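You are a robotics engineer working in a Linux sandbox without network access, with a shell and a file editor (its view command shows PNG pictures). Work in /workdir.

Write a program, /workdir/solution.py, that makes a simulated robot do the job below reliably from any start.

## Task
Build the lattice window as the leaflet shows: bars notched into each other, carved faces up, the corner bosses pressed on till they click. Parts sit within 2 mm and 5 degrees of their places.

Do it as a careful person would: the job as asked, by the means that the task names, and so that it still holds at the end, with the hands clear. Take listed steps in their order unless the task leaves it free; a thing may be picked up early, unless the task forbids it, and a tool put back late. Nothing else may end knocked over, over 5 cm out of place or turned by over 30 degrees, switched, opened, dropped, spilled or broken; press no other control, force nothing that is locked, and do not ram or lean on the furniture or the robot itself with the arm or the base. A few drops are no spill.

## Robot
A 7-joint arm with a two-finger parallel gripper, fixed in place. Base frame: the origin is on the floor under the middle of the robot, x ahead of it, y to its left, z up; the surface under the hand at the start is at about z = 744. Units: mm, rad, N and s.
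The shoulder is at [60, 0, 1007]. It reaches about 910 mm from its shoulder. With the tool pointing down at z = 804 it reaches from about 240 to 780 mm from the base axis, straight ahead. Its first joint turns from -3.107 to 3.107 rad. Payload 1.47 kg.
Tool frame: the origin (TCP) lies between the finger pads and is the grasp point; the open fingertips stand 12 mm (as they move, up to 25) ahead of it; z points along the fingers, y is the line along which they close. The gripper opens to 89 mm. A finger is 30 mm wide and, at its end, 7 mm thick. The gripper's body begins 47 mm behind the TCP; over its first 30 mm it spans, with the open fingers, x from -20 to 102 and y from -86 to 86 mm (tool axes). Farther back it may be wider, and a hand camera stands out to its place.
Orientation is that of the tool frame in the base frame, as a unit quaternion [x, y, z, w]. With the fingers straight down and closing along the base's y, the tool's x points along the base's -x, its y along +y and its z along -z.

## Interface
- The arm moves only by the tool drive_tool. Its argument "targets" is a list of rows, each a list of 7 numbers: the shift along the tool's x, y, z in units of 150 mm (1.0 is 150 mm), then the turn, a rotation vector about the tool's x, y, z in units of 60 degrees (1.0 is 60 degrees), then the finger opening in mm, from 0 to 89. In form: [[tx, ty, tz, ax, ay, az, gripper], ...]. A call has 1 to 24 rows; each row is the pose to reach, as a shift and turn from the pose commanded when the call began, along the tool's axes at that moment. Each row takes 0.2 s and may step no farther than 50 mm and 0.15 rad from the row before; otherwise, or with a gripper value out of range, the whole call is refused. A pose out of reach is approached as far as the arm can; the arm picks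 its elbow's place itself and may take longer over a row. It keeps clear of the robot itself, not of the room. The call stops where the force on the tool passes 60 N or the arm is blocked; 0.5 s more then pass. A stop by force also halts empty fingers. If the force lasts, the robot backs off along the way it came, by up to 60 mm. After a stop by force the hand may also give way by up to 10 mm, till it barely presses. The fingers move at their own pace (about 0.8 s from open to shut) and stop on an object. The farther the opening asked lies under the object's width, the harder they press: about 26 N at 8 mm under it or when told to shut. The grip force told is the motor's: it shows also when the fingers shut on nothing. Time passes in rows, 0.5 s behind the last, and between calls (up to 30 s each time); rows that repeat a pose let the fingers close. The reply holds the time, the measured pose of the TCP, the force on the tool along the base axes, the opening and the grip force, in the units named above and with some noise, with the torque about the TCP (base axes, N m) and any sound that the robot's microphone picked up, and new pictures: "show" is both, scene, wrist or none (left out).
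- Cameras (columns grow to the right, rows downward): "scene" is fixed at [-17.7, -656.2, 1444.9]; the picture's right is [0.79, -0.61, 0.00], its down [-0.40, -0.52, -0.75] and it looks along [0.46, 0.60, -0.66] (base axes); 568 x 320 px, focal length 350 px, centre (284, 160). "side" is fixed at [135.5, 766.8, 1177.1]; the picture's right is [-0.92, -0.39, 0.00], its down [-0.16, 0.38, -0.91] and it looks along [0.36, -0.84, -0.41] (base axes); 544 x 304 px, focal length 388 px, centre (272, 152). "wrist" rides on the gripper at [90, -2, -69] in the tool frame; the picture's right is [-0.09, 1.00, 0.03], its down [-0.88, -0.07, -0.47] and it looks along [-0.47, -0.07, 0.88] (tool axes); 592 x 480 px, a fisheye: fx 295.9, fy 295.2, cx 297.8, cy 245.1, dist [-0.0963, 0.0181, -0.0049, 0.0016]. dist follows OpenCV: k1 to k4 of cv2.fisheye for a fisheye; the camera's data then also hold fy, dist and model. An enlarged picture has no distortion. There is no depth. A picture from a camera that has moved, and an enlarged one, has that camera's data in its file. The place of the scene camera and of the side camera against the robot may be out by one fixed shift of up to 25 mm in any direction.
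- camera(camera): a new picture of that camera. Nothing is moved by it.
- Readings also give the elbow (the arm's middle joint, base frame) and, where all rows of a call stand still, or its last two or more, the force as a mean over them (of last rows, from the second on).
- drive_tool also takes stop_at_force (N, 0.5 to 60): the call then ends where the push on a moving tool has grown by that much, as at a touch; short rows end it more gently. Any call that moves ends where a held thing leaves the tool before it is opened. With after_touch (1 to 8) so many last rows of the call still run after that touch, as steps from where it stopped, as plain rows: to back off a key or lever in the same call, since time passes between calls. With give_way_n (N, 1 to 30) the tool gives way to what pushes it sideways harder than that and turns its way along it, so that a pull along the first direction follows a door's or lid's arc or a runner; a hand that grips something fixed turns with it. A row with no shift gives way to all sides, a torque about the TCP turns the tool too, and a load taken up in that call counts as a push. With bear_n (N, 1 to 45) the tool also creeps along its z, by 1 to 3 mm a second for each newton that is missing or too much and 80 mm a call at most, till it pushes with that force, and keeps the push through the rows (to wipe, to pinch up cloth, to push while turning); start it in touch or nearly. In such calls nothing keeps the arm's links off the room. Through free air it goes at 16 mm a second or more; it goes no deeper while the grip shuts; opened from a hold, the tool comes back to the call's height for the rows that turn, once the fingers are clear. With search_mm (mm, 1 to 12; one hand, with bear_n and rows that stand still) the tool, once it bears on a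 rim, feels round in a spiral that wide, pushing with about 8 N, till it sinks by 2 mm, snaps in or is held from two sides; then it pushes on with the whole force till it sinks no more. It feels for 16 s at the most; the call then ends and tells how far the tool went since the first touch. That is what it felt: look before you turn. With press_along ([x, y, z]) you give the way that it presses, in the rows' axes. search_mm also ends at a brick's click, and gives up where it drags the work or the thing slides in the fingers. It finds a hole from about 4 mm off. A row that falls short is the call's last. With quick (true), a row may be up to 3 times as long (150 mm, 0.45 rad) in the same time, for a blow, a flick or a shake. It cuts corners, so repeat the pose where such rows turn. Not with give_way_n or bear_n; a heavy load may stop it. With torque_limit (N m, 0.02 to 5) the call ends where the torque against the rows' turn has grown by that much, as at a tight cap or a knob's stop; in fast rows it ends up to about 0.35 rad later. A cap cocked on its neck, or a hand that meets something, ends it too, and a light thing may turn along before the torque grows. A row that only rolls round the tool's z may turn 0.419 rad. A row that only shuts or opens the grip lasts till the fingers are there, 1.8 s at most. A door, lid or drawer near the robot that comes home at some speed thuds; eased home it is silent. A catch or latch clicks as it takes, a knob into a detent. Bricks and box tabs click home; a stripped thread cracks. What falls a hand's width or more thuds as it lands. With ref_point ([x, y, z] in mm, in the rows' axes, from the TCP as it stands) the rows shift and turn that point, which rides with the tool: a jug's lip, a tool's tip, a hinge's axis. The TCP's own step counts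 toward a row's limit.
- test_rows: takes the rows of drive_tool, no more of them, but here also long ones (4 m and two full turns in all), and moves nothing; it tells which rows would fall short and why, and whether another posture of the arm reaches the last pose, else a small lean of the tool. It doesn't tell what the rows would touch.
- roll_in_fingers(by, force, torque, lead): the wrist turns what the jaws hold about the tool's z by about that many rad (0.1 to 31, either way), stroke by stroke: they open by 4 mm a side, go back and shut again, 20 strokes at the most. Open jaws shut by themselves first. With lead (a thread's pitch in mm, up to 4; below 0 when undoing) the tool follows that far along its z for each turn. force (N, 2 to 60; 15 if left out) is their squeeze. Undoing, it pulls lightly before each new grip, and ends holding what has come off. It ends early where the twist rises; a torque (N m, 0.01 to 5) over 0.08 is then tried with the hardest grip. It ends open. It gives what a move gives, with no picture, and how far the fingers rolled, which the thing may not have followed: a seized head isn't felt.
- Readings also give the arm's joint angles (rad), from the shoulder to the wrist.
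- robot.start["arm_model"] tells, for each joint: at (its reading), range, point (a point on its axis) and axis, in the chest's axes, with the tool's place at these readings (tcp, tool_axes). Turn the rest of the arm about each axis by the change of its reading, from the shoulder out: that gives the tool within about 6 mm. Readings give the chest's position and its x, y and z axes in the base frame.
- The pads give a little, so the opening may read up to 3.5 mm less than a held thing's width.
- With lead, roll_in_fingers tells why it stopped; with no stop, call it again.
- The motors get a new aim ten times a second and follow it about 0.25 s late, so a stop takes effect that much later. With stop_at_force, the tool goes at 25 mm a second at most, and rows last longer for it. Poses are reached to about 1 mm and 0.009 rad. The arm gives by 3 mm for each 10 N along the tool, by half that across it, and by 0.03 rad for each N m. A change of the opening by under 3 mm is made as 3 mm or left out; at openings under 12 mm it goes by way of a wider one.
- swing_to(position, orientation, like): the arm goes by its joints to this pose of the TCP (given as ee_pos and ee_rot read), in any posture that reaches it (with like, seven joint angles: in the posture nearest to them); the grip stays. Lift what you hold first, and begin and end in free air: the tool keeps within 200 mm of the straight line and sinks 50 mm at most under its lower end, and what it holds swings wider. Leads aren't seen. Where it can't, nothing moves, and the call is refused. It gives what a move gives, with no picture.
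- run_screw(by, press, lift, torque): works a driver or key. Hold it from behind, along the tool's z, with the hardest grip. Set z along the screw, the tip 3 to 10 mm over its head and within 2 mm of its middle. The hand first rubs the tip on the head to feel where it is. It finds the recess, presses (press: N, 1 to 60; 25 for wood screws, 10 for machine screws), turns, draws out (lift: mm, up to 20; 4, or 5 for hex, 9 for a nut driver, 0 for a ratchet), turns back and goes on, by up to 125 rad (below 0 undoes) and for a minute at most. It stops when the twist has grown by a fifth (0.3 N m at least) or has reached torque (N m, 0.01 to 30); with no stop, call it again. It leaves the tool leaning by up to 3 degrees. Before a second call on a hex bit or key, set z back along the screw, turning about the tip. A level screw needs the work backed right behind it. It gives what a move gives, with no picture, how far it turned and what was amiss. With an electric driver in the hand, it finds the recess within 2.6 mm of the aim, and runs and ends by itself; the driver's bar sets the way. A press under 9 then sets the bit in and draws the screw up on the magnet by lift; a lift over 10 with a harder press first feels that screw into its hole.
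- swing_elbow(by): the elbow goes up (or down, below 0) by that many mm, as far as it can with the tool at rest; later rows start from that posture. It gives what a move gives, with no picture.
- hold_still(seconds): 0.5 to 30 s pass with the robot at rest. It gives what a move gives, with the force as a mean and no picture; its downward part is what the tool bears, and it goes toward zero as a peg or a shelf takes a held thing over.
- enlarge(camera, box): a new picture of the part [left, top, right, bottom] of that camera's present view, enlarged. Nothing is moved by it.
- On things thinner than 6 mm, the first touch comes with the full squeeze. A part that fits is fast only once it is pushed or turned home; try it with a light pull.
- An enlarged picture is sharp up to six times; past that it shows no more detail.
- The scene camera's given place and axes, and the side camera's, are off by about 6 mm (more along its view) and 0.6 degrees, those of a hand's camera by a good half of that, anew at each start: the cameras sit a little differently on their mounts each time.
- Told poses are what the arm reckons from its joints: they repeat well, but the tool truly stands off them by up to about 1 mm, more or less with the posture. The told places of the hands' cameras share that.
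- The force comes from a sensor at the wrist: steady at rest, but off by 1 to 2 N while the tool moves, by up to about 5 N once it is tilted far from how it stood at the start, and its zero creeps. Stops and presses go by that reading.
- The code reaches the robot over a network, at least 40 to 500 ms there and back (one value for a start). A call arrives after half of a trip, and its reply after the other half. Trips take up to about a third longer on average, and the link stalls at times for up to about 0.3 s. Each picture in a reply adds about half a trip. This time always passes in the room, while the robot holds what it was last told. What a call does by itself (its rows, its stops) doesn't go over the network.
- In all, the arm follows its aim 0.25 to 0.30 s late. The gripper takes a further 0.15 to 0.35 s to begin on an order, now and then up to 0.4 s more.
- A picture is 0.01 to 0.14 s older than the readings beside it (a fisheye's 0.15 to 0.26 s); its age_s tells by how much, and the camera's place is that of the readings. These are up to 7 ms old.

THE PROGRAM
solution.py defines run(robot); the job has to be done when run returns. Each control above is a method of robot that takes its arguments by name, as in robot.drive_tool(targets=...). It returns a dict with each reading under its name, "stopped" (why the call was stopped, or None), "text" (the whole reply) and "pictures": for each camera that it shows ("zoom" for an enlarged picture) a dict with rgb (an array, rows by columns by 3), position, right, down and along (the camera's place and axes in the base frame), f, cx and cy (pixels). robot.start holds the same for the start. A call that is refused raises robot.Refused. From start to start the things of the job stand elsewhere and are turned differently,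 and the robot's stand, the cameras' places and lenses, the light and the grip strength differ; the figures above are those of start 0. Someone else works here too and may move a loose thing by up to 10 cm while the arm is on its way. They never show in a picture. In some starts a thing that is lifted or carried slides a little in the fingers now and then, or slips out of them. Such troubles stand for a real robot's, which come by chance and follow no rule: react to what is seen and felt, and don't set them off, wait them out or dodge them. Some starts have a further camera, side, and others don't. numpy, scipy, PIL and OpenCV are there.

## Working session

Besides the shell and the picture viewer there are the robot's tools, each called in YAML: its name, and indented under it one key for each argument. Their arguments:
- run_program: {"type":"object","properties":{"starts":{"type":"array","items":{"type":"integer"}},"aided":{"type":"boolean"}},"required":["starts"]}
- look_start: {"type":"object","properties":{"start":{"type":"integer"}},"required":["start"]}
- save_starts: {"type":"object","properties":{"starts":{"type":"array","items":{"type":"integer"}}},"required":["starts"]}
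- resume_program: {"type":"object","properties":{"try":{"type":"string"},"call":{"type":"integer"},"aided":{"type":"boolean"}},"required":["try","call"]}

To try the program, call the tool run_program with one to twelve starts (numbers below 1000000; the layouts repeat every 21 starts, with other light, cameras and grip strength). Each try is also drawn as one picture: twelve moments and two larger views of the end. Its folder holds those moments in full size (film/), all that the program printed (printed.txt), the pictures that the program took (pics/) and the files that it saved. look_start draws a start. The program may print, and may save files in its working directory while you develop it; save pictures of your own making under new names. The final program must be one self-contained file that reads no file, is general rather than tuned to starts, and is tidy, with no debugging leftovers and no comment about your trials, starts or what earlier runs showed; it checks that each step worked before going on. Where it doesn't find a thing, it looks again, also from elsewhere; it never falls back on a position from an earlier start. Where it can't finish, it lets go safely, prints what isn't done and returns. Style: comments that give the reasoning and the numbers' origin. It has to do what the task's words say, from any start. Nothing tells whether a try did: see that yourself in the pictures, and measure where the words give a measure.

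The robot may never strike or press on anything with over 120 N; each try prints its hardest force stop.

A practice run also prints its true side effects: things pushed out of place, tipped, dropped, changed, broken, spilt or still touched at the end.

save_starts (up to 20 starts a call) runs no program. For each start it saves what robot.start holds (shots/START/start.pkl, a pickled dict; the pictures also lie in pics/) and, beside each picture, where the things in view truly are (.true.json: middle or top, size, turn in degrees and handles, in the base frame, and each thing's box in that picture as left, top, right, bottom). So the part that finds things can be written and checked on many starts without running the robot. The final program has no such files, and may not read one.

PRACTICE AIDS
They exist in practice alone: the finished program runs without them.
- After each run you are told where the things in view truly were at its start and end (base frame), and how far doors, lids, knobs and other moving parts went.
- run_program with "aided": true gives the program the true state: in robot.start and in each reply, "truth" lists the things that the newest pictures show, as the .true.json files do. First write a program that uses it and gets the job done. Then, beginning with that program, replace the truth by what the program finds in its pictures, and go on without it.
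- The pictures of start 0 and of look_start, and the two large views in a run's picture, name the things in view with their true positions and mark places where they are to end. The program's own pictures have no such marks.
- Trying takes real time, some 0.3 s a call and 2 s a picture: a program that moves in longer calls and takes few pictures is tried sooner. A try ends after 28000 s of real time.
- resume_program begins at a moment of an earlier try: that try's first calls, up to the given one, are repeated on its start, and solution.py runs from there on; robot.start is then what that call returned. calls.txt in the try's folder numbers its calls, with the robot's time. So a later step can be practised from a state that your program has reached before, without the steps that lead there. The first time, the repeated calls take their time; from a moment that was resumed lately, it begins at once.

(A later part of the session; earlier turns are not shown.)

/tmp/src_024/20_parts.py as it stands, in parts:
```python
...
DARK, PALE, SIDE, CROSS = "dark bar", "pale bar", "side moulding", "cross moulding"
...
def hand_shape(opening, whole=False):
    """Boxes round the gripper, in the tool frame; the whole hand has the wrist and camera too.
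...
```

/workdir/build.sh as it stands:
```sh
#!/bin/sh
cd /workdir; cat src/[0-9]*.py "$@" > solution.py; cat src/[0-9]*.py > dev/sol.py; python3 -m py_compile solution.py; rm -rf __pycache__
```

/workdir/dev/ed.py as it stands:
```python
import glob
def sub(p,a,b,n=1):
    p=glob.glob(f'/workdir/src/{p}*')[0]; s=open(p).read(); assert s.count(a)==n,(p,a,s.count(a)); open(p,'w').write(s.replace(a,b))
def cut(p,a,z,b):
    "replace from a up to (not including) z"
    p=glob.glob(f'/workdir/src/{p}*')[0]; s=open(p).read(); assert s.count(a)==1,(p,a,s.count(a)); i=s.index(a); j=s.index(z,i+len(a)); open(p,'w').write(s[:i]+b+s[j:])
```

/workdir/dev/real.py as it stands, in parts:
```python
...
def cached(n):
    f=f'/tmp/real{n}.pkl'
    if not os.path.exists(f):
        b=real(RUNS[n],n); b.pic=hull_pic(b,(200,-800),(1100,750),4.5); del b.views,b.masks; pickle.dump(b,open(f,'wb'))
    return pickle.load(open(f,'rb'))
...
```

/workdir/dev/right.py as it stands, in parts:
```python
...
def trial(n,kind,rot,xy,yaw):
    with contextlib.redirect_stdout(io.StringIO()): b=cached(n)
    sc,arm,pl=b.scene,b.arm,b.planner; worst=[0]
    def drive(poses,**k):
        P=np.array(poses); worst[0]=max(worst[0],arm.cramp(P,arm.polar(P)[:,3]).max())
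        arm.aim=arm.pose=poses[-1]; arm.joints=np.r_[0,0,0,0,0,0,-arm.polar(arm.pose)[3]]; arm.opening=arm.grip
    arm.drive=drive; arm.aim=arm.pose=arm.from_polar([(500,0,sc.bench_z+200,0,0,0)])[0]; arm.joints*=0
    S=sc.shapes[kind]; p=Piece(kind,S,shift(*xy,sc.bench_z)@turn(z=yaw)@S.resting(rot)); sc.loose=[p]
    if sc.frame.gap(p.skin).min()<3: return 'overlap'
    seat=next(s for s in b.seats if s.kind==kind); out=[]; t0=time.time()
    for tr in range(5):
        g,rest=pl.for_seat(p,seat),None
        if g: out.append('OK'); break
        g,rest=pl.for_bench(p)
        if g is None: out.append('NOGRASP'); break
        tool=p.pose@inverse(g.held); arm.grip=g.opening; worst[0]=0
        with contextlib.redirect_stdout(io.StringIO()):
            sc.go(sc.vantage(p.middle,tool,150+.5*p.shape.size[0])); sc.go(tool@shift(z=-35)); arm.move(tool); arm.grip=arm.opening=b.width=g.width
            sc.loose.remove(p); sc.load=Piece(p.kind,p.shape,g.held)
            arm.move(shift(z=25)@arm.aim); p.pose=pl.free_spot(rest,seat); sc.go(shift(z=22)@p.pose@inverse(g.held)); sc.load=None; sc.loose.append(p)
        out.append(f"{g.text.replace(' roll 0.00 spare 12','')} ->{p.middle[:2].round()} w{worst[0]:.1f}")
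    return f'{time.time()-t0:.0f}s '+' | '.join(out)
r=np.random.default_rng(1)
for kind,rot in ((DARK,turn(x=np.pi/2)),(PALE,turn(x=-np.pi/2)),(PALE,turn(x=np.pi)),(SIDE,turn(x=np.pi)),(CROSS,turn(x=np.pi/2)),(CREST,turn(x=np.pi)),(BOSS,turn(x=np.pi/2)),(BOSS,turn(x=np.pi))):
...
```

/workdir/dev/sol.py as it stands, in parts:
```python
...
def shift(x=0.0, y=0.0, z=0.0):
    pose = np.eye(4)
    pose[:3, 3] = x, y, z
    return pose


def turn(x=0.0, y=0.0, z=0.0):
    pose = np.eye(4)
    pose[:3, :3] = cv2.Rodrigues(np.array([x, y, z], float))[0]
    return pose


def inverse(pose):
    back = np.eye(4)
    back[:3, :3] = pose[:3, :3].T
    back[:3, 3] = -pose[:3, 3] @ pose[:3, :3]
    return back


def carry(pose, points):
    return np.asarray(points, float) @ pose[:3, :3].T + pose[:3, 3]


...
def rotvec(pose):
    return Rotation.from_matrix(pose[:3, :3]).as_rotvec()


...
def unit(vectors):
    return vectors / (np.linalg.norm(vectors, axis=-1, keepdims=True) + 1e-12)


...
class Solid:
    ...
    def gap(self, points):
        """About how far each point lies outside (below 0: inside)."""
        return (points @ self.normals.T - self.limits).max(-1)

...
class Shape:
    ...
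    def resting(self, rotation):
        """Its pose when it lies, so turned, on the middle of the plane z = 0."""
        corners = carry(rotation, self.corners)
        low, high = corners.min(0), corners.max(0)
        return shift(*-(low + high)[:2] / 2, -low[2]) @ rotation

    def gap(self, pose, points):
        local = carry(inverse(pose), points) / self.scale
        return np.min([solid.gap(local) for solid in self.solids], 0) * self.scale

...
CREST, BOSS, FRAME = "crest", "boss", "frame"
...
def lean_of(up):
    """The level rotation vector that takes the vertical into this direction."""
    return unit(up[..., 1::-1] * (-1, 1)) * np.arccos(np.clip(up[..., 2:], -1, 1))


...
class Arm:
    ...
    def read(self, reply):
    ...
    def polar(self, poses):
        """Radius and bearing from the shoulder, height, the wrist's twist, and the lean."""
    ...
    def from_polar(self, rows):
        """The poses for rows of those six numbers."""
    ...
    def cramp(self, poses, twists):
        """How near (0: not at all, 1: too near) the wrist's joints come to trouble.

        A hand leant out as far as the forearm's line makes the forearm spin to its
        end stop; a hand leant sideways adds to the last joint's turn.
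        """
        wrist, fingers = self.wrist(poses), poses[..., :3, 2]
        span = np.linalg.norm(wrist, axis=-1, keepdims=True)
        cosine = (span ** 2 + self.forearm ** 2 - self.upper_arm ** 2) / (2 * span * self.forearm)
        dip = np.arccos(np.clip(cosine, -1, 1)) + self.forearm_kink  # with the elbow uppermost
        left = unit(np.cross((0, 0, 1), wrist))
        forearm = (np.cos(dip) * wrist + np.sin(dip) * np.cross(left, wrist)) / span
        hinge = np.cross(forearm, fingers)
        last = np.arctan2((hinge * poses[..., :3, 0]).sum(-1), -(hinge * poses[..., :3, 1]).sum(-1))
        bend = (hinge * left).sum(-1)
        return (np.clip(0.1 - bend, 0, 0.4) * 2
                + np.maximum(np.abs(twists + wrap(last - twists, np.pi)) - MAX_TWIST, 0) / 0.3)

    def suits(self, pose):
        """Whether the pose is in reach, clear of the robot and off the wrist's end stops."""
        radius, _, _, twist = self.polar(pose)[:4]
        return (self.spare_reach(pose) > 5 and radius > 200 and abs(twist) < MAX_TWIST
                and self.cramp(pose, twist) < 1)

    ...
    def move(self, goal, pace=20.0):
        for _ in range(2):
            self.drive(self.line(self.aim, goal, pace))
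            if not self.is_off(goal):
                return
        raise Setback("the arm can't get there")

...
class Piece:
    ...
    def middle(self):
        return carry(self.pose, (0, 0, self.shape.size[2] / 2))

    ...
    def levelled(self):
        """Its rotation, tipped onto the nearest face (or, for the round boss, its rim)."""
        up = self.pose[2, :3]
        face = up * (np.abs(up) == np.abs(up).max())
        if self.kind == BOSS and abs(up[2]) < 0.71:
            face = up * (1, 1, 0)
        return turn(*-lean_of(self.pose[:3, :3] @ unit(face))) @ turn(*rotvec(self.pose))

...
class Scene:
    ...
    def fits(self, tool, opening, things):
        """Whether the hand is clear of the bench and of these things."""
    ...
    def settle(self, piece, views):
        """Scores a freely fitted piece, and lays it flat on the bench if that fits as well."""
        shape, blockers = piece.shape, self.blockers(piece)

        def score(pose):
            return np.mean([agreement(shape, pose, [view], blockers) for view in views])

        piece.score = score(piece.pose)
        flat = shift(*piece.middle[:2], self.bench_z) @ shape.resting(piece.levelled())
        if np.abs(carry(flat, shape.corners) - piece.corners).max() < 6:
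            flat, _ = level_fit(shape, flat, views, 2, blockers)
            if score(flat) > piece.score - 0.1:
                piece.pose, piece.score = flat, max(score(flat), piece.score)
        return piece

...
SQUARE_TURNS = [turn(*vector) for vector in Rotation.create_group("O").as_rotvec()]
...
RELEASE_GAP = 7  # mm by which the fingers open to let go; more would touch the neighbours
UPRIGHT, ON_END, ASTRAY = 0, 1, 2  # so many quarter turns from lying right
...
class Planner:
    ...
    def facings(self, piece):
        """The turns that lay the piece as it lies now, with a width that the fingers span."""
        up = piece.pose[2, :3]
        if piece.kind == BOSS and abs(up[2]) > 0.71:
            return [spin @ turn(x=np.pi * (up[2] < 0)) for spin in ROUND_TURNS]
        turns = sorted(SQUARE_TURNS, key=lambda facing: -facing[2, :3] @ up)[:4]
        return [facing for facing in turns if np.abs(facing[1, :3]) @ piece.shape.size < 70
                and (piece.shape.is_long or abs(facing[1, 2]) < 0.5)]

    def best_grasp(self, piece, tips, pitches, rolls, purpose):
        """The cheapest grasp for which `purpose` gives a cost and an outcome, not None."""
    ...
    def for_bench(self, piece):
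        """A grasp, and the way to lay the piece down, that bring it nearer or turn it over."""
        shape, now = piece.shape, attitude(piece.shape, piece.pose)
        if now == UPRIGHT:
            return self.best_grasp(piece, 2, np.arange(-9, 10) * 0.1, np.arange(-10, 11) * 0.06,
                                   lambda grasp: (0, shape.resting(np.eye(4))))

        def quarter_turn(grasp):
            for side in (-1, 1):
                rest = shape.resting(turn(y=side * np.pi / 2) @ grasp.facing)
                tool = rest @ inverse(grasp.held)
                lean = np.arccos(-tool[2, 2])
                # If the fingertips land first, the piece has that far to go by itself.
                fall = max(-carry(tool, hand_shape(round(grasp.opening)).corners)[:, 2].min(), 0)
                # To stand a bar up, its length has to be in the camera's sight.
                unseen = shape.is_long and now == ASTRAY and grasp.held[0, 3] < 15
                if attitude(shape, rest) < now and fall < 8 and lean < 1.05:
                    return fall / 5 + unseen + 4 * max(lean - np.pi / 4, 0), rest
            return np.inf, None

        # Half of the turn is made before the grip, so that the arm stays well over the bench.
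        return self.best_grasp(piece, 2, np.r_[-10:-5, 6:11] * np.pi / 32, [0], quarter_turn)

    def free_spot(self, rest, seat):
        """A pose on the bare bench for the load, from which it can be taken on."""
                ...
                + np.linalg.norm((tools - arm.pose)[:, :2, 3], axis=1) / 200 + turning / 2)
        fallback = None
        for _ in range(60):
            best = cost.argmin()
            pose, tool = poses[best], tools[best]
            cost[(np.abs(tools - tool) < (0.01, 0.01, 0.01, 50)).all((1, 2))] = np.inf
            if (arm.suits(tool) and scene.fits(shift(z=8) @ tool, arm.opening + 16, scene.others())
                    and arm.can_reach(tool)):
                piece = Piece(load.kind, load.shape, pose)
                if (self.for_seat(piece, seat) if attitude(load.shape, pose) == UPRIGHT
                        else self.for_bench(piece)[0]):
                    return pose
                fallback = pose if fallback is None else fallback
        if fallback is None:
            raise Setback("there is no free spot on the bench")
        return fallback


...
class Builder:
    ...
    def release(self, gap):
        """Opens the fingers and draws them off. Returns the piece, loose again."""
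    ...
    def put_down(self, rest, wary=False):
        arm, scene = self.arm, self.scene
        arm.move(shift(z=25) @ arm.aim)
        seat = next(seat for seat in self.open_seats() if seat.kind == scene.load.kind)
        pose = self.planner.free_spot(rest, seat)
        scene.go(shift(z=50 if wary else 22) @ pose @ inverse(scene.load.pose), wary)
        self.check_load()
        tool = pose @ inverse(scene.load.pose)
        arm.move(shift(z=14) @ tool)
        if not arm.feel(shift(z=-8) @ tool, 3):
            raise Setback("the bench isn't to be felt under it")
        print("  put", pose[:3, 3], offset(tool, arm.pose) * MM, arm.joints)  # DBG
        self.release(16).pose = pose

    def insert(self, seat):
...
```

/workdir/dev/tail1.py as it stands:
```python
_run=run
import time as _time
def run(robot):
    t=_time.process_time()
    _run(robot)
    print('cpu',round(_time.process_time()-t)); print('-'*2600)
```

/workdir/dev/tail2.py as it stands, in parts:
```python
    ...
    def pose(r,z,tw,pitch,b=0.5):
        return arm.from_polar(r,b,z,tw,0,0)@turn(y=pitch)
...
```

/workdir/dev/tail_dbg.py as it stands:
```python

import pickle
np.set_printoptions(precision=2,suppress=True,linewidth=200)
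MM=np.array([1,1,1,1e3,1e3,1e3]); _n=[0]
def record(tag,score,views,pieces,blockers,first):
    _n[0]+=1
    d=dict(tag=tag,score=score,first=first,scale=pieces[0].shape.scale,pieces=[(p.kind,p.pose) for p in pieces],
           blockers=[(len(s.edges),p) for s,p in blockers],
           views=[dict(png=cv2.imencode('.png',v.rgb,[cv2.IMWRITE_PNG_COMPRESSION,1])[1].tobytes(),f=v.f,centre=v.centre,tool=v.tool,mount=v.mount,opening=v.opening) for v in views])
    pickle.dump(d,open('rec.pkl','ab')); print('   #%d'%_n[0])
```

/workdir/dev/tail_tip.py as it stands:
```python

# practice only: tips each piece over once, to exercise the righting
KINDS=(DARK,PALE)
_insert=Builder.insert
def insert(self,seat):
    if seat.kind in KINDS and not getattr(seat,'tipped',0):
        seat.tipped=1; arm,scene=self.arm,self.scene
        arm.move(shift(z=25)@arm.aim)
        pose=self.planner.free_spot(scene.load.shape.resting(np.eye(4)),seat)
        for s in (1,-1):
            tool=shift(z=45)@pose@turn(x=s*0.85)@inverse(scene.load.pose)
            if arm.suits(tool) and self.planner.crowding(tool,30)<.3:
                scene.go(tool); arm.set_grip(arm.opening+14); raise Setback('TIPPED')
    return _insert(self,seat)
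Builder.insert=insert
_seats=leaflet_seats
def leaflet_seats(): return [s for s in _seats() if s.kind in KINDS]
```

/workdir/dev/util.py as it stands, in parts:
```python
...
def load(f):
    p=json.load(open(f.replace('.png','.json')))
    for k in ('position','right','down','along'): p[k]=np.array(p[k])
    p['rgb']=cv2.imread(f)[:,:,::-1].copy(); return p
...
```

```bash
cd /workdir/dev; python3 - <<'E'
import re
src=open('right.py').read().split("r=np.random")[0]
exec(src)
with contextlib.redirect_stdout(io.StringIO()): b=cached(6)
sc,arm,pl=b.scene,b.arm,b.planner
r=np.random.default_rng(1); xy=(r.uniform(400,650),r.uniform(150,350)); yaw=r.uniform(0,6.3)
S=sc.shapes[DARK]; p=Piece(DARK,S,shift(*xy,sc.bench_z)@turn(z=yaw)@S.resting(turn(x=np.pi/2))); sc.loose=[p]
arm.aim=arm.pose=arm.from_polar([(500,0,sc.bench_z+200,0,0,0)])[0]; arm.joints*=0
g,rest=pl.for_bench(p); print(g.text); print(g.held); print(rest)
tool=rest@inverse(g.held); print(tool, g.opening,g.width)
for o in (g.opening,g.width+16):
  for fat in (False,True): print(carry(tool,hand_shape(round(o),fat).corners)[:,2].min())
t=shift(500,200,sc.bench_z)@tool
for yaw in np.arange(16)*np.pi/8:
    t=shift(500,200,sc.bench_z)@turn(z=yaw)@tool; print(round(yaw,1),arm.polar(t).round(2),arm.cramp(t,arm.polar(t)[3]).round(2),arm.suits(t),sc.fits(shift(z=8)@t,g.width+16,[]))
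E
sed -n 75,116p ../src/20_parts.py
```

```text
along -31 pitch 0.59 roll 0.00 spare 12 bite 4.9 cost 2.01 twist 0.3
[[ 0.83 -0.56  0.   28.5 ]
 [ 0.    0.    1.   -7.72]
 [-0.56 -0.83  0.   12.12]
 [ 0.    0.    0.    1.  ]]
[[ 0.   -1.    0.   -0.  ]
 [ 0.   -0.   -1.    7.72]
 [ 1.    0.   -0.   83.98]
 [ 0.    0.    0.    1.  ]]
[[  0.56  -0.     0.83 -25.91]
 [  0.    -1.    -0.     0.  ]
 [  0.83   0.    -0.56  67.02]
 [  0.     0.     0.     1.  ]] 27.4448 15.4448
39.57761428340636
39.57761428340636
39.68292754574361
39.68292754574361
0.0 [459.99   0.45 797.83  -0.45  -0.    -0.98] 0.8 True True
0.4 [457.56   0.43 797.83  -0.04   0.38  -0.91] 0.8 True True
0.8 [459.29   0.41 797.83   0.38   0.69  -0.69] 0.8 True True
1.2 [464.86   0.39 797.83   0.79   0.91  -0.38] 0.75 True True
1.6 [473.32   0.38 797.83   1.19   0.98  -0.  ] 0.84 True True
2.0 [483.27   0.37 797.83   1.59   0.91   0.38] 0.47 True True
2.4 [493.15   0.38 797.83   1.98   0.69   0.69] 0.44 True True
2.7 [501.5    0.39 797.83   2.36   0.38   0.91] 0.65 True True
3.1 [507.15   0.41 797.83   2.74   0.     0.98] 1.03 False True
3.5 [509.35   0.42 797.83   3.11  -0.38   0.91] 2.05 False True
3.9 [507.79   0.44 797.83  -2.8   -0.69   0.69] 1.2 False True
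4.3 [502.7    0.46 797.83  -2.43  -0.91   0.38] 0.71 True True
4.7 [494.74   0.47 797.83  -2.05  -0.98   0.  ] 0.46 True True
5.1 [485.03   0.48 797.83  -1.66  -0.91  -0.38] 0.44 True True
5.5 [474.98   0.48 797.83  -1.26  -0.69  -0.69] 0.74 True True
5.9 [466.15   0.47 797.83  -0.86  -0.38  -0.91] 0.56 True True
        return [row for x in (-PIN, PIN) for row in hole(x, 0, bottom, -1) + hole(x, 0, top, 1)]

    return {
        FRAME: frame_shape(),
        DARK: Shape([block(-87, 87, -5, 5, 0, 8)]
                    + [block(a, b, -5, 5, 8, 16) for a, b in teeth(87)]),
        PALE: Shape([block(-87, 87, -5, 5, 8, 16)]
                    + [block(a, b, -5, 5, 0, 8) for a, b in teeth(87)],
                    carving(84, 20, 3.39, 0.9, 0, 16, -1)),
        SIDE: Shape([block(-100, 100, -12, 12, 0, 6), block(-75.5, 75.5, -12, 12, 6, 12)],
                    carving(73, 8, 7.66, 1.45, 0, 12, 1) + pin_holes(0, 6)),
        CROSS: Shape([block(-100, 100, -12, 12, 6, 12), block(-75.5, 75.5, -12, 12, 0, 6)],
                     carving(73, 8, 7.66, 1.45, 0, 12, -1) + pin_holes(6, 12)),
        CREST: crest_shape(),
        BOSS: Shape([turned(0, 0, [(10.85, 0), (10.85, 8.6), (7.65, 13), (2.5, 15)], 32)],
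                    hole(0, 0, 0, -1) + patch(oval(0, 0, 10.8, 10.8, 32), 0, 0, -1)),
    }


def tip_reach(opening):
    """How far the fingertips stand ahead of the TCP.

    They swing on links; this arc was fitted to touches of the bench at seven openings.
    """
    return np.sqrt(53 ** 2 - ((opening - 19) / 2) ** 2) - 27.9


@functools.lru_cache(maxsize=None)
def hand_shape(opening, whole=False):
    """Boxes round the gripper, in the tool frame; the whole hand has the wrist and camera too.

    By touch, a finger steps from 7 to 14 mm thick at 7.8 mm behind its tip.
    """
    tip, half = tip_reach(opening), opening / 2
    solids = [block(-40, 40, -60, 60, -60, -47)]
    for s in (-1, 1):
        solids += [block(-16, 16, s * (half - 0.5), s * (half + 8), tip - 40, tip + 0.5),
                   block(-12, 12, s * (half + 7), s * (half + 14.5), tip - 40, tip - 7),
                   block(-20, 20, s * (half - 0.5), s * (half + 35), -47, tip - 40)]
    if whole:
        solids += [block(-45, 45, -50, 50, -250, -75), block(70, 108, -25, 25, -100, -58)]
    return Shape(solids)
```

```bash
cd /workdir/dev; python3 - <<'E'
from ed import *
sub('40','''        bend = (hinge * left).sum(-1)
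''','''        bend = (hinge * left).sum(-1) + np.abs((fingers * left).sum(-1)) / 2
''')
E
cd ..; ./build.sh; cd dev; python3 - <<'E'
import re
src=open('right.py').read().split("r=np.random")[0]
exec(src)
with contextlib.redirect_stdout(io.StringIO()): b=cached(6)
sc,arm,pl=b.scene,b.arm,b.planner
S=sc.shapes[DARK]; p=Piece(DARK,S,shift(500,300,sc.bench_z)@turn(z=1)@S.resting(turn(y=np.pi/2))); sc.loose=[p]
arm.aim=arm.pose=arm.from_polar([(500,0,sc.bench_z+200,0,0,0)])[0]; arm.joints*=0
g,rest=pl.for_bench(p); print(g.text); print(g.held); print(rest)
tool=rest@inverse(g.held); print(tool, g.opening,g.width)
for o in (g.opening,g.width+16):
  for fat in (False,True): print(carry(tool,hand_shape(round(o),fat).corners)[:,2].min())
E
```

```text
along 5 pitch 0.59 roll 0.00 spare 12 bite 10.9 cost 1.64 twist 0.4
[[ 0.56  0.    0.83 26.08]
 [-0.   -1.    0.   -0.  ]
 [ 0.83 -0.   -0.56 86.82]
 [ 0.    0.    0.    1.  ]]
[[ 1.  0.  0.  0.]
 [ 0.  1.  0.  0.]
 [-0.  0.  1.  0.]
 [ 0.  0.  0.  1.]]
[[  0.56  -0.     0.83 -86.68]
 [  0.    -1.    -0.    -0.  ]
 [  0.83   0.    -0.56  26.55]
 [  0.     0.     0.     1.  ]] 21.653 9.653
-0.9618040175070774
-0.9618040175070774
-0.9093239414845904
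-0.9093239414845904
```

```bash
cd /workdir/dev; python3 - <<'E'
s=open('right.py').read()
s=s.replace("arm.move(shift(z=25)@arm.aim); p.pose=pl.free_spot(rest,seat); sc.go","arm.move(shift(z=25)@arm.aim)\n            try: p.pose=pl.free_spot(rest,seat)\n            except Setback: out.append('NOSPOT '+g.text); break\n            sc.go")
open('right.py','w').write(s)
E
python3 right.py
```

```text
dark bar [528. 340.] 0.9 3s along -31 pitch 0.59 bite 4.9 cost 2.01 twist 0.3 ->[540. 320.] w0.0 | along -5 pitch -0.79 bite 8.9 cost 0.87 twist 0.6 ->[600. 240.] w0.1 | OK
dark bar [637. 212.] 2.7 4s along -31 pitch -0.79 bite 4.6 cost 1.48 twist -0.9 ->[520. 240.] w0.0 | along 5 pitch 0.79 bite 8.9 cost 0.87 twist 0.7 ->[500. 340.] w0.0 | OK
pale bar [607. 232.] 3.5 2s along -46 pitch 0.59 bite 5.2 cost 2.19 twist -0.1 ->[620. 220.] w0.0 | along -5 pitch -0.79 bite 9.0 cost 0.88 twist 0.8 ->[640. 120.] w0.0 | OK
pale bar [407. 301.] 3.4 2s along -15 pitch 0.69 bite 5.1 cost 1.55 twist -0.5 ->[440. 280.] w0.4 | along -5 pitch -0.79 bite 9.0 cost 0.86 twist 0.6 ->[420. 240.] w0.0 | OK
pale bar [482. 308.] 1.9 2s along -23 pitch -0.69 bite 9.4 cost 1.38 twist 1.4 ->[500. 260.] w0.0 | along -5 pitch -0.79 bite 9.0 cost 0.91 twist 1.5 ->[600. 220.] w0.0 | OK
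pale bar [513. 177.] 2.5 overlap
side moulding [451. 202.] 4.7 overlap
side moulding [470. 247.] 6.2 3s along -23 pitch 0.69 bite 7.1 cost 1.44 twist -0.7 ->[480. 240.] w0.0 | along 5 pitch 0.79 bite 3.5 cost 1.42 twist -0.9 ->[560. 260.] w0.2 | OK
cross moulding [640. 295.] 3.4 2s along -23 pitch -0.59 bite 14.2 cost 2.44 twist -0.2 ->[620. 260.] w0.4 | NOSPOT along -10 pitch -0.59 roll 0.00 spare 12 bite 5.4 cost 1.74 twist -0.0
cross moulding [469. 182.] 6.1 overlap
crest [529. 173.] 3.9 overlap
crest [594. 273.] 5.8 2s along 10 pitch -0.79 bite 7.2 cost 1.01 twist -1.0 ->[580. 300.] w0.0 | NOGRASP
boss [410. 256.] 2.9 0s NOGRASP
boss [416. 278.] 5.4 0s NOGRASP
boss [548. 202.] 5.3 10s along 5 pitch -0.98 bite 5.1 cost 2.05 twist -0.9 ->[520. 220.] w0.0 | NOGRASP
boss [527. 252.] 4.7 11s along 5 pitch -0.98 bite 5.1 cost 2.05 twist -1.0 ->[500. 280.] w0.0 | NOGRASP
```

```bash
cd /workdir; cat src/50_bench.py
```

```text
# ----------------------------------------------------------------------------
# What lies on the bench
# ----------------------------------------------------------------------------

KIT = {DARK: 4, PALE: 4, CREST: 1, SIDE: 2, CROSS: 2, BOSS: 4}
PERIOD = {DARK: np.pi, PALE: np.pi, SIDE: np.pi, CROSS: np.pi, CREST: 2 * np.pi, BOSS: 0.0}
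ROUGH_BENCH_Z = 744.0  # the task's figure, used only to aim the first pictures
LEVEL = (5, 5, 0.02, 0.001, 0.001, 0.05)  # freedom of a thing that lies flat on the bench
ANYHOW = (5, 5, 5, 0.2, 0.2, 0.2)


class Piece:
    def __init__(self, kind, shape, pose, score=0.0):
        self.kind, self.shape, self.pose, self.score = kind, shape, pose, score
        self.setbacks = 0

    @property
    def middle(self):
        return carry(self.pose, (0, 0, self.shape.size[2] / 2))

    @property
    def corners(self):
        return carry(self.pose, self.shape.corners)

    @property
    def skin(self):
        return carry(self.pose, self.shape.skin)

    def levelled(self):
        """Its rotation, tipped onto the nearest face (or, for the round boss, its rim)."""
        up = self.pose[2, :3]
        face = up * (np.abs(up) == np.abs(up).max())
        if self.kind == BOSS and abs(up[2]) < 0.71:
            face = up * (1, 1, 0)
        return turn(*-lean_of(self.pose[:3, :3] @ unit(face))) @ turn(*rotvec(self.pose))

    def gap(self, points):
        return self.shape.gap(self.pose, points)

    def overlaps(self, other):
        """Whether the two take up the same room, judged by points well inside this one."""
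        core = (self.shape.skin - (0, 0, self.shape.size[2] / 2)) * (0.9, 0.3, 0.3)
        return np.mean(other.gap(self.middle + core @ self.pose[:3, :3].T) < 0.5) > 0.2


def around(points, margin):
    """The points, each spread out level by the margin."""
    spread = margin * np.array([(1, 0, 0), (-1, 0, 0), (0, 1, 0), (0, -1, 0)])
    return (np.reshape(points, (-1, 1, 3)) + spread).reshape(-1, 3)


def best_of(fits):
    return max(fits, key=lambda pose_and_score: pose_and_score[1])


def best_fit(shape, pose, views, steps, slack, freedom, others=()):
    """Searches the nudges in the first view, then fits the best few in all views."""
    return best_of(fit(shape, start, views, freedom, 1.5 * slack, others)
                   for start in best_nudges(shape, pose, views[0], steps, slack, others, 3))


def slide_fit(shape, result, views, freedom, others):
    """Notches and carving repeat, so a long piece is tried at whole pitches from a fit."""
    pitches = (32, 16.8) if shape.size[1] < shape.size[2] else (36.5,)  # a bar's, a moulding's
    for _ in range(5):
        slid = best_of(fit(shape, result[0] @ shift(side * pitch * shape.scale), views, freedom,
                           1.5, others) for pitch in pitches for side in (-1, 1))
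        if slid[1] <= result[1]:
            break
        result = slid
    return result


def level_fit(shape, pose, views, reach, others=(), freedom=LEVEL):
    """Fits a shape whose height and tilt are known, within `reach` mm of the pose."""
    slack = reach / 5
    radius = np.ptp(carry(pose, shape.corners), axis=0)[:2].max() / 2
    spin = None if shape.solids[0].kind == ROUNDED else (0.6 * reach / radius, slack / radius)
    steps = steps_grid((reach, slack), (reach, slack), None, None, None, spin)
    steps = (steps.reshape(-1, 2, 3) @ pose[:3, :3]).reshape(-1, 6)
    freedom = (np.reshape(freedom, (2, 3)) @ np.abs(pose[:3, :3])).ravel()
    if shape.is_long and abs(pose[2, 0]) < 0.05:
        steps = steps_grid((40, 1.2), (reach, 1), None, None, None, (0.03, 0.01))
        steps = (steps.reshape(-1, 2, 3) @ (turn(z=-yaw_of(pose)) @ pose)[:3, :3]).reshape(-1, 6)
        result = best_fit(shape, pose, views, steps, 1.1, freedom, others)
        return slide_fit(shape, result, views, freedom, others) if result[1] > 0.3 else result
    return best_fit(shape, pose, views, steps, slack, freedom, others)


def free_fit(shape, pose, views, eye, others):
    """Fits a shape that may lie anyhow, and has so far been seen only from `eye`.

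    That leaves its distance open, and for a long one how it slopes toward the eye.
    """
    sight = unit(carry(inverse(pose), eye))
    moves = np.zeros((6, 6))
    moves[0, 0], moves[2, :3], moves[5, 3:] = 1, sight, sight
    moves[1, :3] = moves[4, 3:] = unit(np.cross(sight, (1, 0, 0)))
    if len(views) > 1:
        spans = None, None, (14, 1), None, (0.1, 0.0125) if shape.is_long else None, None
    elif shape.is_long:
        spans = (40, 1.6), (3, 1.5), (10, 5), None, (0.3, 0.1), (0.015, 0.015)
    else:
        spans = (4, 1), (4, 1), (10, 10), None, None, None
    pose, _ = best_fit(shape, pose, views, steps_grid(*spans) @ moves, 1.5, ANYHOW, others)
    return fit(shape, pose, views, ANYHOW, 1.5, others)


def held_fit(shape, held, view):
    """Fits a shape between the pads, where it can only slide in their plane and swing."""
    def searched(slides, freedom):
        steps = [offset(held, shift(*slide[:3]) @ turn_about((0, 0, 18), slide[3:]) @ held)
                 for slide in slides]
        return best_fit(shape, view.tool @ held, [view], np.array(steps), 1.2, freedom)

    def own(*freedom):
        return (np.reshape(freedom, (2, 3)) @ (np.abs(held[:3, :3]) > 0.3)).ravel()

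    if not shape.is_long:
        # One camera can't tell a small piece's distance or swing: any slide shows along x.
        pose, score = searched(steps_grid((12, 0.6), None, None, None, None, None),
                               own(1.5, 0.1, 0.005, 0.001, 0.001, 0.003))
        # So close up, a harmless millimetre spoils the match, so it is judged with some play.
        return pose, max(score, fit(shape, pose, [view], own(1.5, 0.5, 1, 0.03, 0.05, 0.03), 1.5)[1])
    result = fit(shape, view.tool @ held, [view], own(2, 0.05, 2, 0.001, 0.05, 0.001), 1.5)
    if result[1] < 0.8:
        slid = searched(steps_grid((12, 1.2), None, (8, 1), None, (0.3, 0.015), None),
                        own(2, 0.3, 2, 0.02, 0.05, 0.02))
        if slid[1] > result[1] + 0.1:
            return slid
    return result


def match_frame(shape, view, bench_z):
    """How well, and where, the frame best matches a wide picture."""
    cell = 3.0
    points = plan_points(view.eye[:2] - 330, view.eye[:2] + 330, cell, bench_z + FRAME_TOP)
    field = plan_field(view, points, cell)
    score, x, y, yaw = plan_matches(field, points, cell, shape, np.eye(4), 2 * np.pi, 1)[0]
    return score, shift(x, y, bench_z) @ turn(z=yaw)


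def rough_frame_fit(shape, pose, view):
    """Before the calibration, scale and distance are confounded: the guess may be 40 mm out."""
    freedom = (9, 9, 20, 0.01, 0.01, 0.03)
    steps = steps_grid((20, 4), (20, 4), (48, 4), None, None, None)
    pose, _ = best_fit(shape, pose, [view], steps, 4, freedom)
    steps = steps_grid((3, 1), (3, 1), (9, 3), None, None, (0.016, 0.008))
    return best_fit(shape, pose, [view], steps, 1, freedom)


def calibrate(shape, pose, views, mount):
    """Solves for the frame's pose and scale and for the camera's true mount together.

    Each view comes with a mount of its own that lays the frame on its picture.
    These are drawn toward the common one, to within the 0.2 mm and 0.5 mrad
    by which the arm's reckoning varies between neighbouring postures.
    """
    count, told = len(views), mount
    prior = np.r_[20, 20, 20, 0.001, 0.001, 0.1, 0.1, [6] * 3, [0.015] * 3,
                  ([0.2] * 3 + [0.0005] * 3) * count]
    for reach in (5, 5, 4, 3, 2.5, 2.5):
        blocks = []
        for k, view in enumerate(views):
            rates, miss, weight = edge_equations(visible_edges(shape, pose, view), shape.scale,
                                                 pose, view, reach)
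            own = np.kron(np.eye(count)[k], rates[:, 7:])
            blocks.append((np.hstack([rates, own]), miss, 0.1 * weight))
        drift = np.concatenate([(0, 0, 0), lean_of(pose[:3, 2]) @ pose[:2, :2], (0, 0),
                                offset(told, mount), *(offset(mount, view.mount) for view in views)])
        step = robust_step(*map(np.concatenate, zip(*blocks)), reach / 3, prior, drift)
        pose, mount = nudged(pose, step), nudged(mount, step[7:])
        shape.scale += step[6]
        for view, own in zip(views, step[13:].reshape(-1, 6)):
            view.mount = nudged(view.mount, step[7:13] + own)
    return pose, mount
```

```bash
cd /workdir; cat src/35_search.py
```

```text
# ----------------------------------------------------------------------------
# Finding shapes: edge directions are compared, since the wood of the bench
# may have the very colour of a part
# ----------------------------------------------------------------------------

def direction_field(slope_u, slope_v, floor):
    """Per pixel: the edge's direction without its sign (2 values) and with it (2 values)."""
    uu, vv, uv = (slope_u ** 2).sum(2), (slope_v ** 2).sum(2), (slope_u * slope_v).sum(2)
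    energy = uu + vv + floor ** 2
    root = np.sqrt(3 * energy)
    return np.dstack([(uu - vv) / energy, 2 * uv / energy,
                      slope_u.sum(2) / root, slope_v.sum(2) / root])


def telling(edges):
    """How much each edge point counts in a search: lengthwise edges tell little."""
    return edges[:, 15] * np.where(lengthwise(edges), 0.4, 1)


def direction_weights(across, sign, length):
    """What direction_field should hold at edge points, scaled so that a full match sums to 1."""
    u, v = across.T
    plain = sign == 0
    return np.column_stack([plain * (u * u - v * v), plain * 2 * u * v, sign * u, sign * v]) \
        * (length / length.sum())[:, None]


def steps_grid(*spans):
    """All nudges whose six numbers run over (reach, step); None holds one at zero."""
    axes = [[0.0] if span is None else np.arange(-span[0], span[0] + span[1] / 2, span[1])
            for span in spans]
    return np.array(list(itertools.product(*axes)))


def best_nudges(shape, pose, view, steps, slack, others=(), count=4):
    """The few distinct nudged poses that match best; `slack` (mm) is the grid's fineness."""
    edges = visible_edges(shape, pose, view, others)
    if len(edges) < 6:
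        return [pose]
    edges = edges[::len(edges) // 400 + 1]
    _, _, _, across, sign = drawn(edges, shape.scale, pose, view)
    weights = direction_weights(across, sign, telling(edges))
    field = direction_field(view.slope_u, view.slope_v, 1.5 * view.grain + 0.02 * view.light)
    field = cv2.GaussianBlur(field * view.free()[..., None], (0, 0),
                             0.4 * slack * view.f / np.linalg.norm(pose[:3, 3] - view.eye))
    scores = []
    for some in np.array_split(steps, len(steps) // 500 + 1):
        turns = Rotation.from_rotvec(some[:, 3:]).as_matrix()
        points = edges[:, :3] * shape.scale @ turns.transpose(0, 2, 1) + some[:, None, :3]
        scores.append((sample(field, view.project(carry(pose, points))) * weights).sum((1, 2)))
    scores, best = np.concatenate(scores), []
    levers = np.r_[1, 1, 1, [shape.size.max() / 2] * 3]
    for _ in range(count):
        step = steps[scores.argmax()]
        best.append(nudged(pose, step))
        scores[np.abs((steps - step) * levers).max(1) < 1.6 * slack] = -1
    return best


def plan_points(low, high, cell, z):
    x, y = np.meshgrid(np.arange(low[0], high[0], cell), np.arange(low[1], high[1], cell))
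    return np.dstack([x, y, np.full_like(x, z)])


def plan_field(view, points, cell):
    """The direction field of a level plane of points, `cell` mm apart."""
    pixels = view.project(points)
    shrink = cell * view.f / (view.eye[2] - points[0, 0, 2])
    plan = sample(cv2.GaussianBlur(view.rgb.astype(np.float32), (0, 0), 0.45 * shrink), pixels)
    shown = cv2.erode(sample(view.free(), pixels), np.ones((5, 5))) > 0.99
    slopes = [cv2.Scharr(plan, -1, k, 1 - k, scale=1 / 32) for k in (1, 0)]
    return direction_field(*slopes, 2 * view.grain + 0.03 * plan.mean(2)) * shown[..., None]


def rub_out(field, points, cell, view, things):
    """Takes the edges of known things out of a plan field, but not edges that cross them."""
    def cells(spots):
        spots = view.eye + (spots - view.eye) * (points[0, 0, 2] - view.eye[2]) \
            / (spots[:, 2:] - view.eye[2])
        return (spots - points[0, 0])[:, :2] / cell

    for shape, pose in things:
        edges = visible_edges(shape, pose, view, things)
        spots = carry(pose, edges[:, :3] * shape.scale)
        u, v = unit(cells(spots + edges[:, 3:6] @ pose[:3, :3].T) - cells(spots)).T
        for step in itertools.product((-1, 0, 1), repeat=2):
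            x, y = np.clip(np.rint(cells(spots) + step), 0, np.array(field.shape[1::-1]) - 1).T
            at = y.astype(int), x.astype(int)
            alike = field[at][:, 0] * (v * v - u * u) - field[at][:, 1] * 2 * u * v
            field[at] *= (alike < 0.85 * np.linalg.norm(field[at][:, :2], axis=1))[:, None]


def plan_outline(shape, rest, cell):
    """The uppermost edges from straight above: places, normals, signs of slope, lengths."""
    edges = shape.edges[shape.edges[:, 17] > 3 * cell]
    points = carry(rest, edges[:, :3] * shape.scale)
    along, bright = edges[:, 3:6] @ rest[:3, :3].T, edges[:, 12:15] @ rest[:3, :3].T
    facing = np.column_stack([edges[:, k:k + 3] @ rest[2, :3] for k in (6, 9)])
    flat = edges[:, 16] != ROUNDED
    keep = (facing.max(1) > 0.01) & (np.abs(along[:, 2]) < 0.5) & (flat | (facing.min(1) <= 0.01))
    if (keep & flat).any():
        keep &= flat & (points[:, 2] > points[flat, 2].max() - 7 * shape.scale)
    across = unit(along[keep, 1::-1] * (1, -1))
    sign = np.sign((bright[keep, :2] * across).sum(1).round(6))
    return points[keep, :2], across, sign, telling(edges[keep])


def plan_matches(field, points, cell, shape, rest, period, count):
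    """The best matches of a resting shape in a plan field, as (score, x, y, yaw)."""
    places, across, sign, length = plan_outline(shape, rest, cell)
    radius = np.linalg.norm(places, axis=1).max()
    half = int(radius / cell) + 4
    padded = cv2.copyMakeBorder(cv2.GaussianBlur(field, (0, 0), 0.5), half, half, half, half,
                                cv2.BORDER_CONSTANT)
    scores = np.full(field.shape[:2], -1, np.float32)
    yaws = np.zeros_like(scores)
    for yaw in np.linspace(0, period, int(period * radius / (2 * cell)) + 1, endpoint=False):
        spin = turn(z=yaw)[:2, :2].T
        cells = np.rint(places @ spin / cell).astype(int) + half
        template = np.zeros((2 * half + 1, 2 * half + 1, 4), np.float32)
        np.add.at(template, (cells[:, 1], cells[:, 0]),
                  direction_weights(across @ spin, sign, length))
        score = cv2.matchTemplate(padded, template, cv2.TM_CCORR)
        yaws[score > scores] = yaw
        scores = np.maximum(scores, score)
    matches, size = [], np.ptp(places, axis=0)
    for _ in range(count):
        at = np.unravel_index(scores.argmax(), scores.shape)
        matches.append((float(scores[at]), *points[at][:2], float(yaws[at])))
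        local = np.abs((points[..., :2] - points[at][:2]) @ turn(z=yaws[at])[:2, :2])
        scores[(local < 0.55 * size).all(2)] = -1
    return matches
```

```bash
cd /workdir/dev; python3 - <<'E'
from ed import *
cut('50','    def levelled(self):','    def gap(self','''    def laid_flat(self, bench_z):
        """Its pose when tipped onto the nearest face (or, for the round boss, its rim)."""
        up = self.pose[2, :3]
        face = up * (np.abs(up) == np.abs(up).max())
        if self.kind == BOSS and abs(up[2]) < 0.71:
            face = up * (1, 1, 0)
        level = turn(*-lean_of(self.pose[:3, :3] @ unit(face))) @ turn(*rotvec(self.pose))
        return shift(*self.middle[:2], bench_z) @ self.shape.resting(level)

''')
sub('60','flat = shift(*piece.middle[:2], self.bench_z) @ shape.resting(piece.levelled())','flat = piece.laid_flat(self.bench_z)')
sub('65','''        def quarter_turn(grasp):
            for side in (-1, 1):
                rest = shape.resting(turn(y=side * np.pi / 2) @ grasp.facing)
''','''        # A squat piece, which leaves the hand little room, drops the last 0.6 rad by itself.
        shorts = (0.3, 0.6) if now == ON_END and not shape.is_long else (0,)

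        def quarter_turn(grasp):
            for short, side in itertools.product(shorts, (-1, 1)):
                rest = shape.resting(turn(y=side * (np.pi / 2 - short)) @ grasp.facing)
''')
sub('65','fall < 8 and lean','fall < 7 and lean')
sub('65','''        return self.best_grasp(piece, 2, np.r_[-10:-5, 6:11] * np.pi / 32, [0], quarter_turn)''',
'''        return self.best_grasp(piece, 2, np.arange(-10, 11) * np.pi / 32, [0], quarter_turn)''')
sub('65','''                piece = Piece(load.kind, load.shape, pose)
''','''                piece = Piece(load.kind, load.shape, pose)
                piece.pose = piece.laid_flat(scene.bench_z)
''')
sub('70','''        self.release(16).pose = pose
''','''        piece = self.release(16)
        piece.pose = piece.laid_flat(scene.bench_z)
''')
E
cd ..; ./build.sh; cd dev; sed -i 's/r.uniform(150,350)/r.uniform(260,360)/' right.py; python3 right.py
```

```text
dark bar [528. 355.] 0.9 6s along -39 pitch 0.59 bite 5.2 cost 2.05 twist 0.3 ->[540. 320.] w0.0 | along -5 pitch -0.79 bite 8.9 cost 0.87 twist 0.6 ->[600. 240.] w0.1 | OK
dark bar [637. 291.] 2.7 8s along -31 pitch -0.79 bite 4.6 cost 1.48 twist -1.0 ->[520. 320.] w0.0 | along 0 pitch 0.59 bite 14.1 cost 2.89 twist 0.6 ->[520. 420.] w0.0 | OK
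pale bar [607. 301.] 3.5 5s along -70 pitch 0.59 bite 5.2 cost 2.65 twist -0.2 ->[580. 280.] w0.0 | along -5 pitch -0.79 bite 9.0 cost 0.87 twist 0.7 ->[620. 200.] w0.0 | OK
pale bar [407. 335.] 3.4 4s along -15 pitch 0.69 bite 5.1 cost 1.55 twist -0.5 ->[440. 340.] w0.0 | along -5 pitch -0.79 bite 9.0 cost 0.88 twist 0.9 ->[400. 260.] w0.0 | OK
pale bar [482. 339.] 1.9 5s along -23 pitch -0.79 bite 9.6 cost 1.22 twist -2.0 ->[460. 400.] w0.1 | along 5 pitch 0.79 bite 9.0 cost 0.89 twist 1.1 ->[400. 420.] w0.0 | OK
pale bar [513. 273.] 2.5 8s along -23 pitch -0.69 bite 9.4 cost 1.37 twist -1.2 ->[460. 300.] w0.0 | along -5 pitch -0.79 bite 9.0 cost 0.89 twist -1.1 ->[380. 360.] w0.0 | OK
side moulding [451. 286.] 4.7 7s along -23 pitch -0.79 bite 7.0 cost 1.17 twist 1.0 ->[460. 220.] w0.2 | along -5 pitch -0.79 bite 3.5 cost 1.45 twist 1.5 ->[580. 260.] w0.0 | OK
side moulding [470. 309.] 6.2 5s along -23 pitch -0.79 bite 7.0 cost 1.16 twist -0.8 ->[400. 320.] w0.0 | along -5 pitch -0.79 bite 3.5 cost 1.42 twist -0.8 ->[380. 380.] w0.0 | OK
cross moulding [640. 332.] 3.4 4s along -23 pitch -0.59 bite 14.2 cost 2.17 twist -0.3 ->[620. 300.] w0.3 | NOSPOT along -5 pitch -0.69 roll 0.00 spare 12 bite 8.5 cost 1.60 twist -0.1
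cross moulding [469. 276.] 6.1 6s along -23 pitch -0.79 bite 14.3 cost 1.06 twist -0.8 ->[420. 280.] w0.2 | along -5 pitch -0.79 bite 7.6 cost 1.02 twist 1.0 ->[500. 300.] w0.0 | OK
crest [529. 272.] 3.9 2s along 0 pitch -0.79 bite 8.3 cost 0.96 twist 1.9 ->[540. 240.] w0.0 | along 0 pitch -0.20 bite 14.7 cost 0.27 twist 1.5 ->[540. 240.] w0.0 | OK
crest [594. 321.] 5.8 3s along 10 pitch -0.79 bite 7.2 cost 1.01 twist -1.1 ->[560. 340.] w0.0 | NOGRASP
boss [410. 313.] 2.9 1s along 5 pitch 0.20 bite 6.3 cost 0.45 twist 0.6 ->[420. 342.] w0.0 | OK
boss [416. 324.] 5.4 1s along -5 pitch -0.20 bite 6.3 cost 0.42 twist -0.1 ->[398. 319.] w0.0 | OK
boss [548. 286.] 5.3 30s along 5 pitch -0.98 bite 5.1 cost 2.05 twist -1.0 ->[520. 300.] w0.7 | NOGRASP
boss [527. 311.] 4.7 37s along 5 pitch -0.98 bite 5.1 cost 2.06 twist -1.1 ->[500. 340.] w0.6 | NOGRASP
```

```bash
cd /workdir/dev; python3 - <<'E'
from ed import *
sub('65','''                fall = max(-carry(tool, hand_shape(round(grasp.opening)).corners)[:, 2].min(), 0)
''','''                hand = hand_shape(round(grasp.opening), True)
                fall = max(-carry(tool, hand.corners)[:, 2].min(), 0)
''')
sub('65','''        turns = sorted(SQUARE_TURNS, key=lambda facing: -facing[2, :3] @ up)[:4]
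''','''        rolled = turn(z=-np.arctan2(up[1], up[0]) * (piece.kind == BOSS))
        turns = sorted(SQUARE_TURNS @ rolled, key=lambda facing: -facing[2, :3] @ up)[:4]
''')
sub('70','''        except Setback:
            scene.load = None  # it is left lying, since its ends might reach anywhere
            raise
''','''        except Setback:
            if scene.load:  # it is left lying, since its ends might reach anywhere
                self.release(RELEASE_GAP)
            raise
''')
E
cd ..; ./build.sh; cd dev; python3 right.py | tail -8; cd ..
sed -i 's/^KINDS=.*/KINDS=(DARK,)/' dev/tail_tip.py; ./build.sh dev/tail_dbg.py dev/tail_tip.py dev/tail1.py
```

```text
cross moulding [640. 332.] 3.4 4s along -23 pitch -0.59 bite 14.2 cost 2.17 twist -0.3 ->[620. 300.] w0.3 | along -10 pitch -0.79 bite 4.1 cost 2.52 twist -0.1 ->[520. 360.] w0.6 | OK
cross moulding [469. 276.] 6.1 5s along -23 pitch -0.79 bite 14.3 cost 1.06 twist -0.8 ->[420. 280.] w0.2 | along 5 pitch 0.79 bite 7.6 cost 1.08 twist -2.2 ->[540. 260.] w0.3 | OK
crest [529. 272.] 3.9 2s along 0 pitch -0.79 bite 8.3 cost 0.96 twist 1.9 ->[540. 240.] w0.0 | along 0 pitch -0.20 bite 14.7 cost 0.27 twist 1.5 ->[540. 240.] w0.0 | OK
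crest [594. 321.] 5.8 3s along 10 pitch -0.88 bite 7.2 cost 1.12 twist -1.1 ->[580. 340.] w0.0 | NOGRASP
boss [410. 313.] 2.9 1s along 5 pitch 0.20 bite 6.3 cost 0.45 twist 0.6 ->[420. 342.] w0.0 | OK
boss [416. 324.] 5.4 1s along -10 pitch -0.20 bite 4.5 cost 0.65 twist -0.1 ->[399. 319.] w0.0 | OK
boss [548. 286.] 5.3 6s along 5 pitch -0.98 bite 5.1 cost 2.05 twist -1.0 ->[520. 300.] w0.7 | along 5 pitch 0.20 bite 6.8 cost 0.47 twist 2.2 ->[499. 321.] w0.0 | OK
boss [527. 311.] 4.7 5s along 5 pitch -0.98 bite 5.1 cost 2.06 twist -1.1 ->[500. 340.] w0.6 | along 5 pitch 0.20 bite 6.8 cost 0.45 twist 1.7 ->[479. 361.] w0.0 | OK
```

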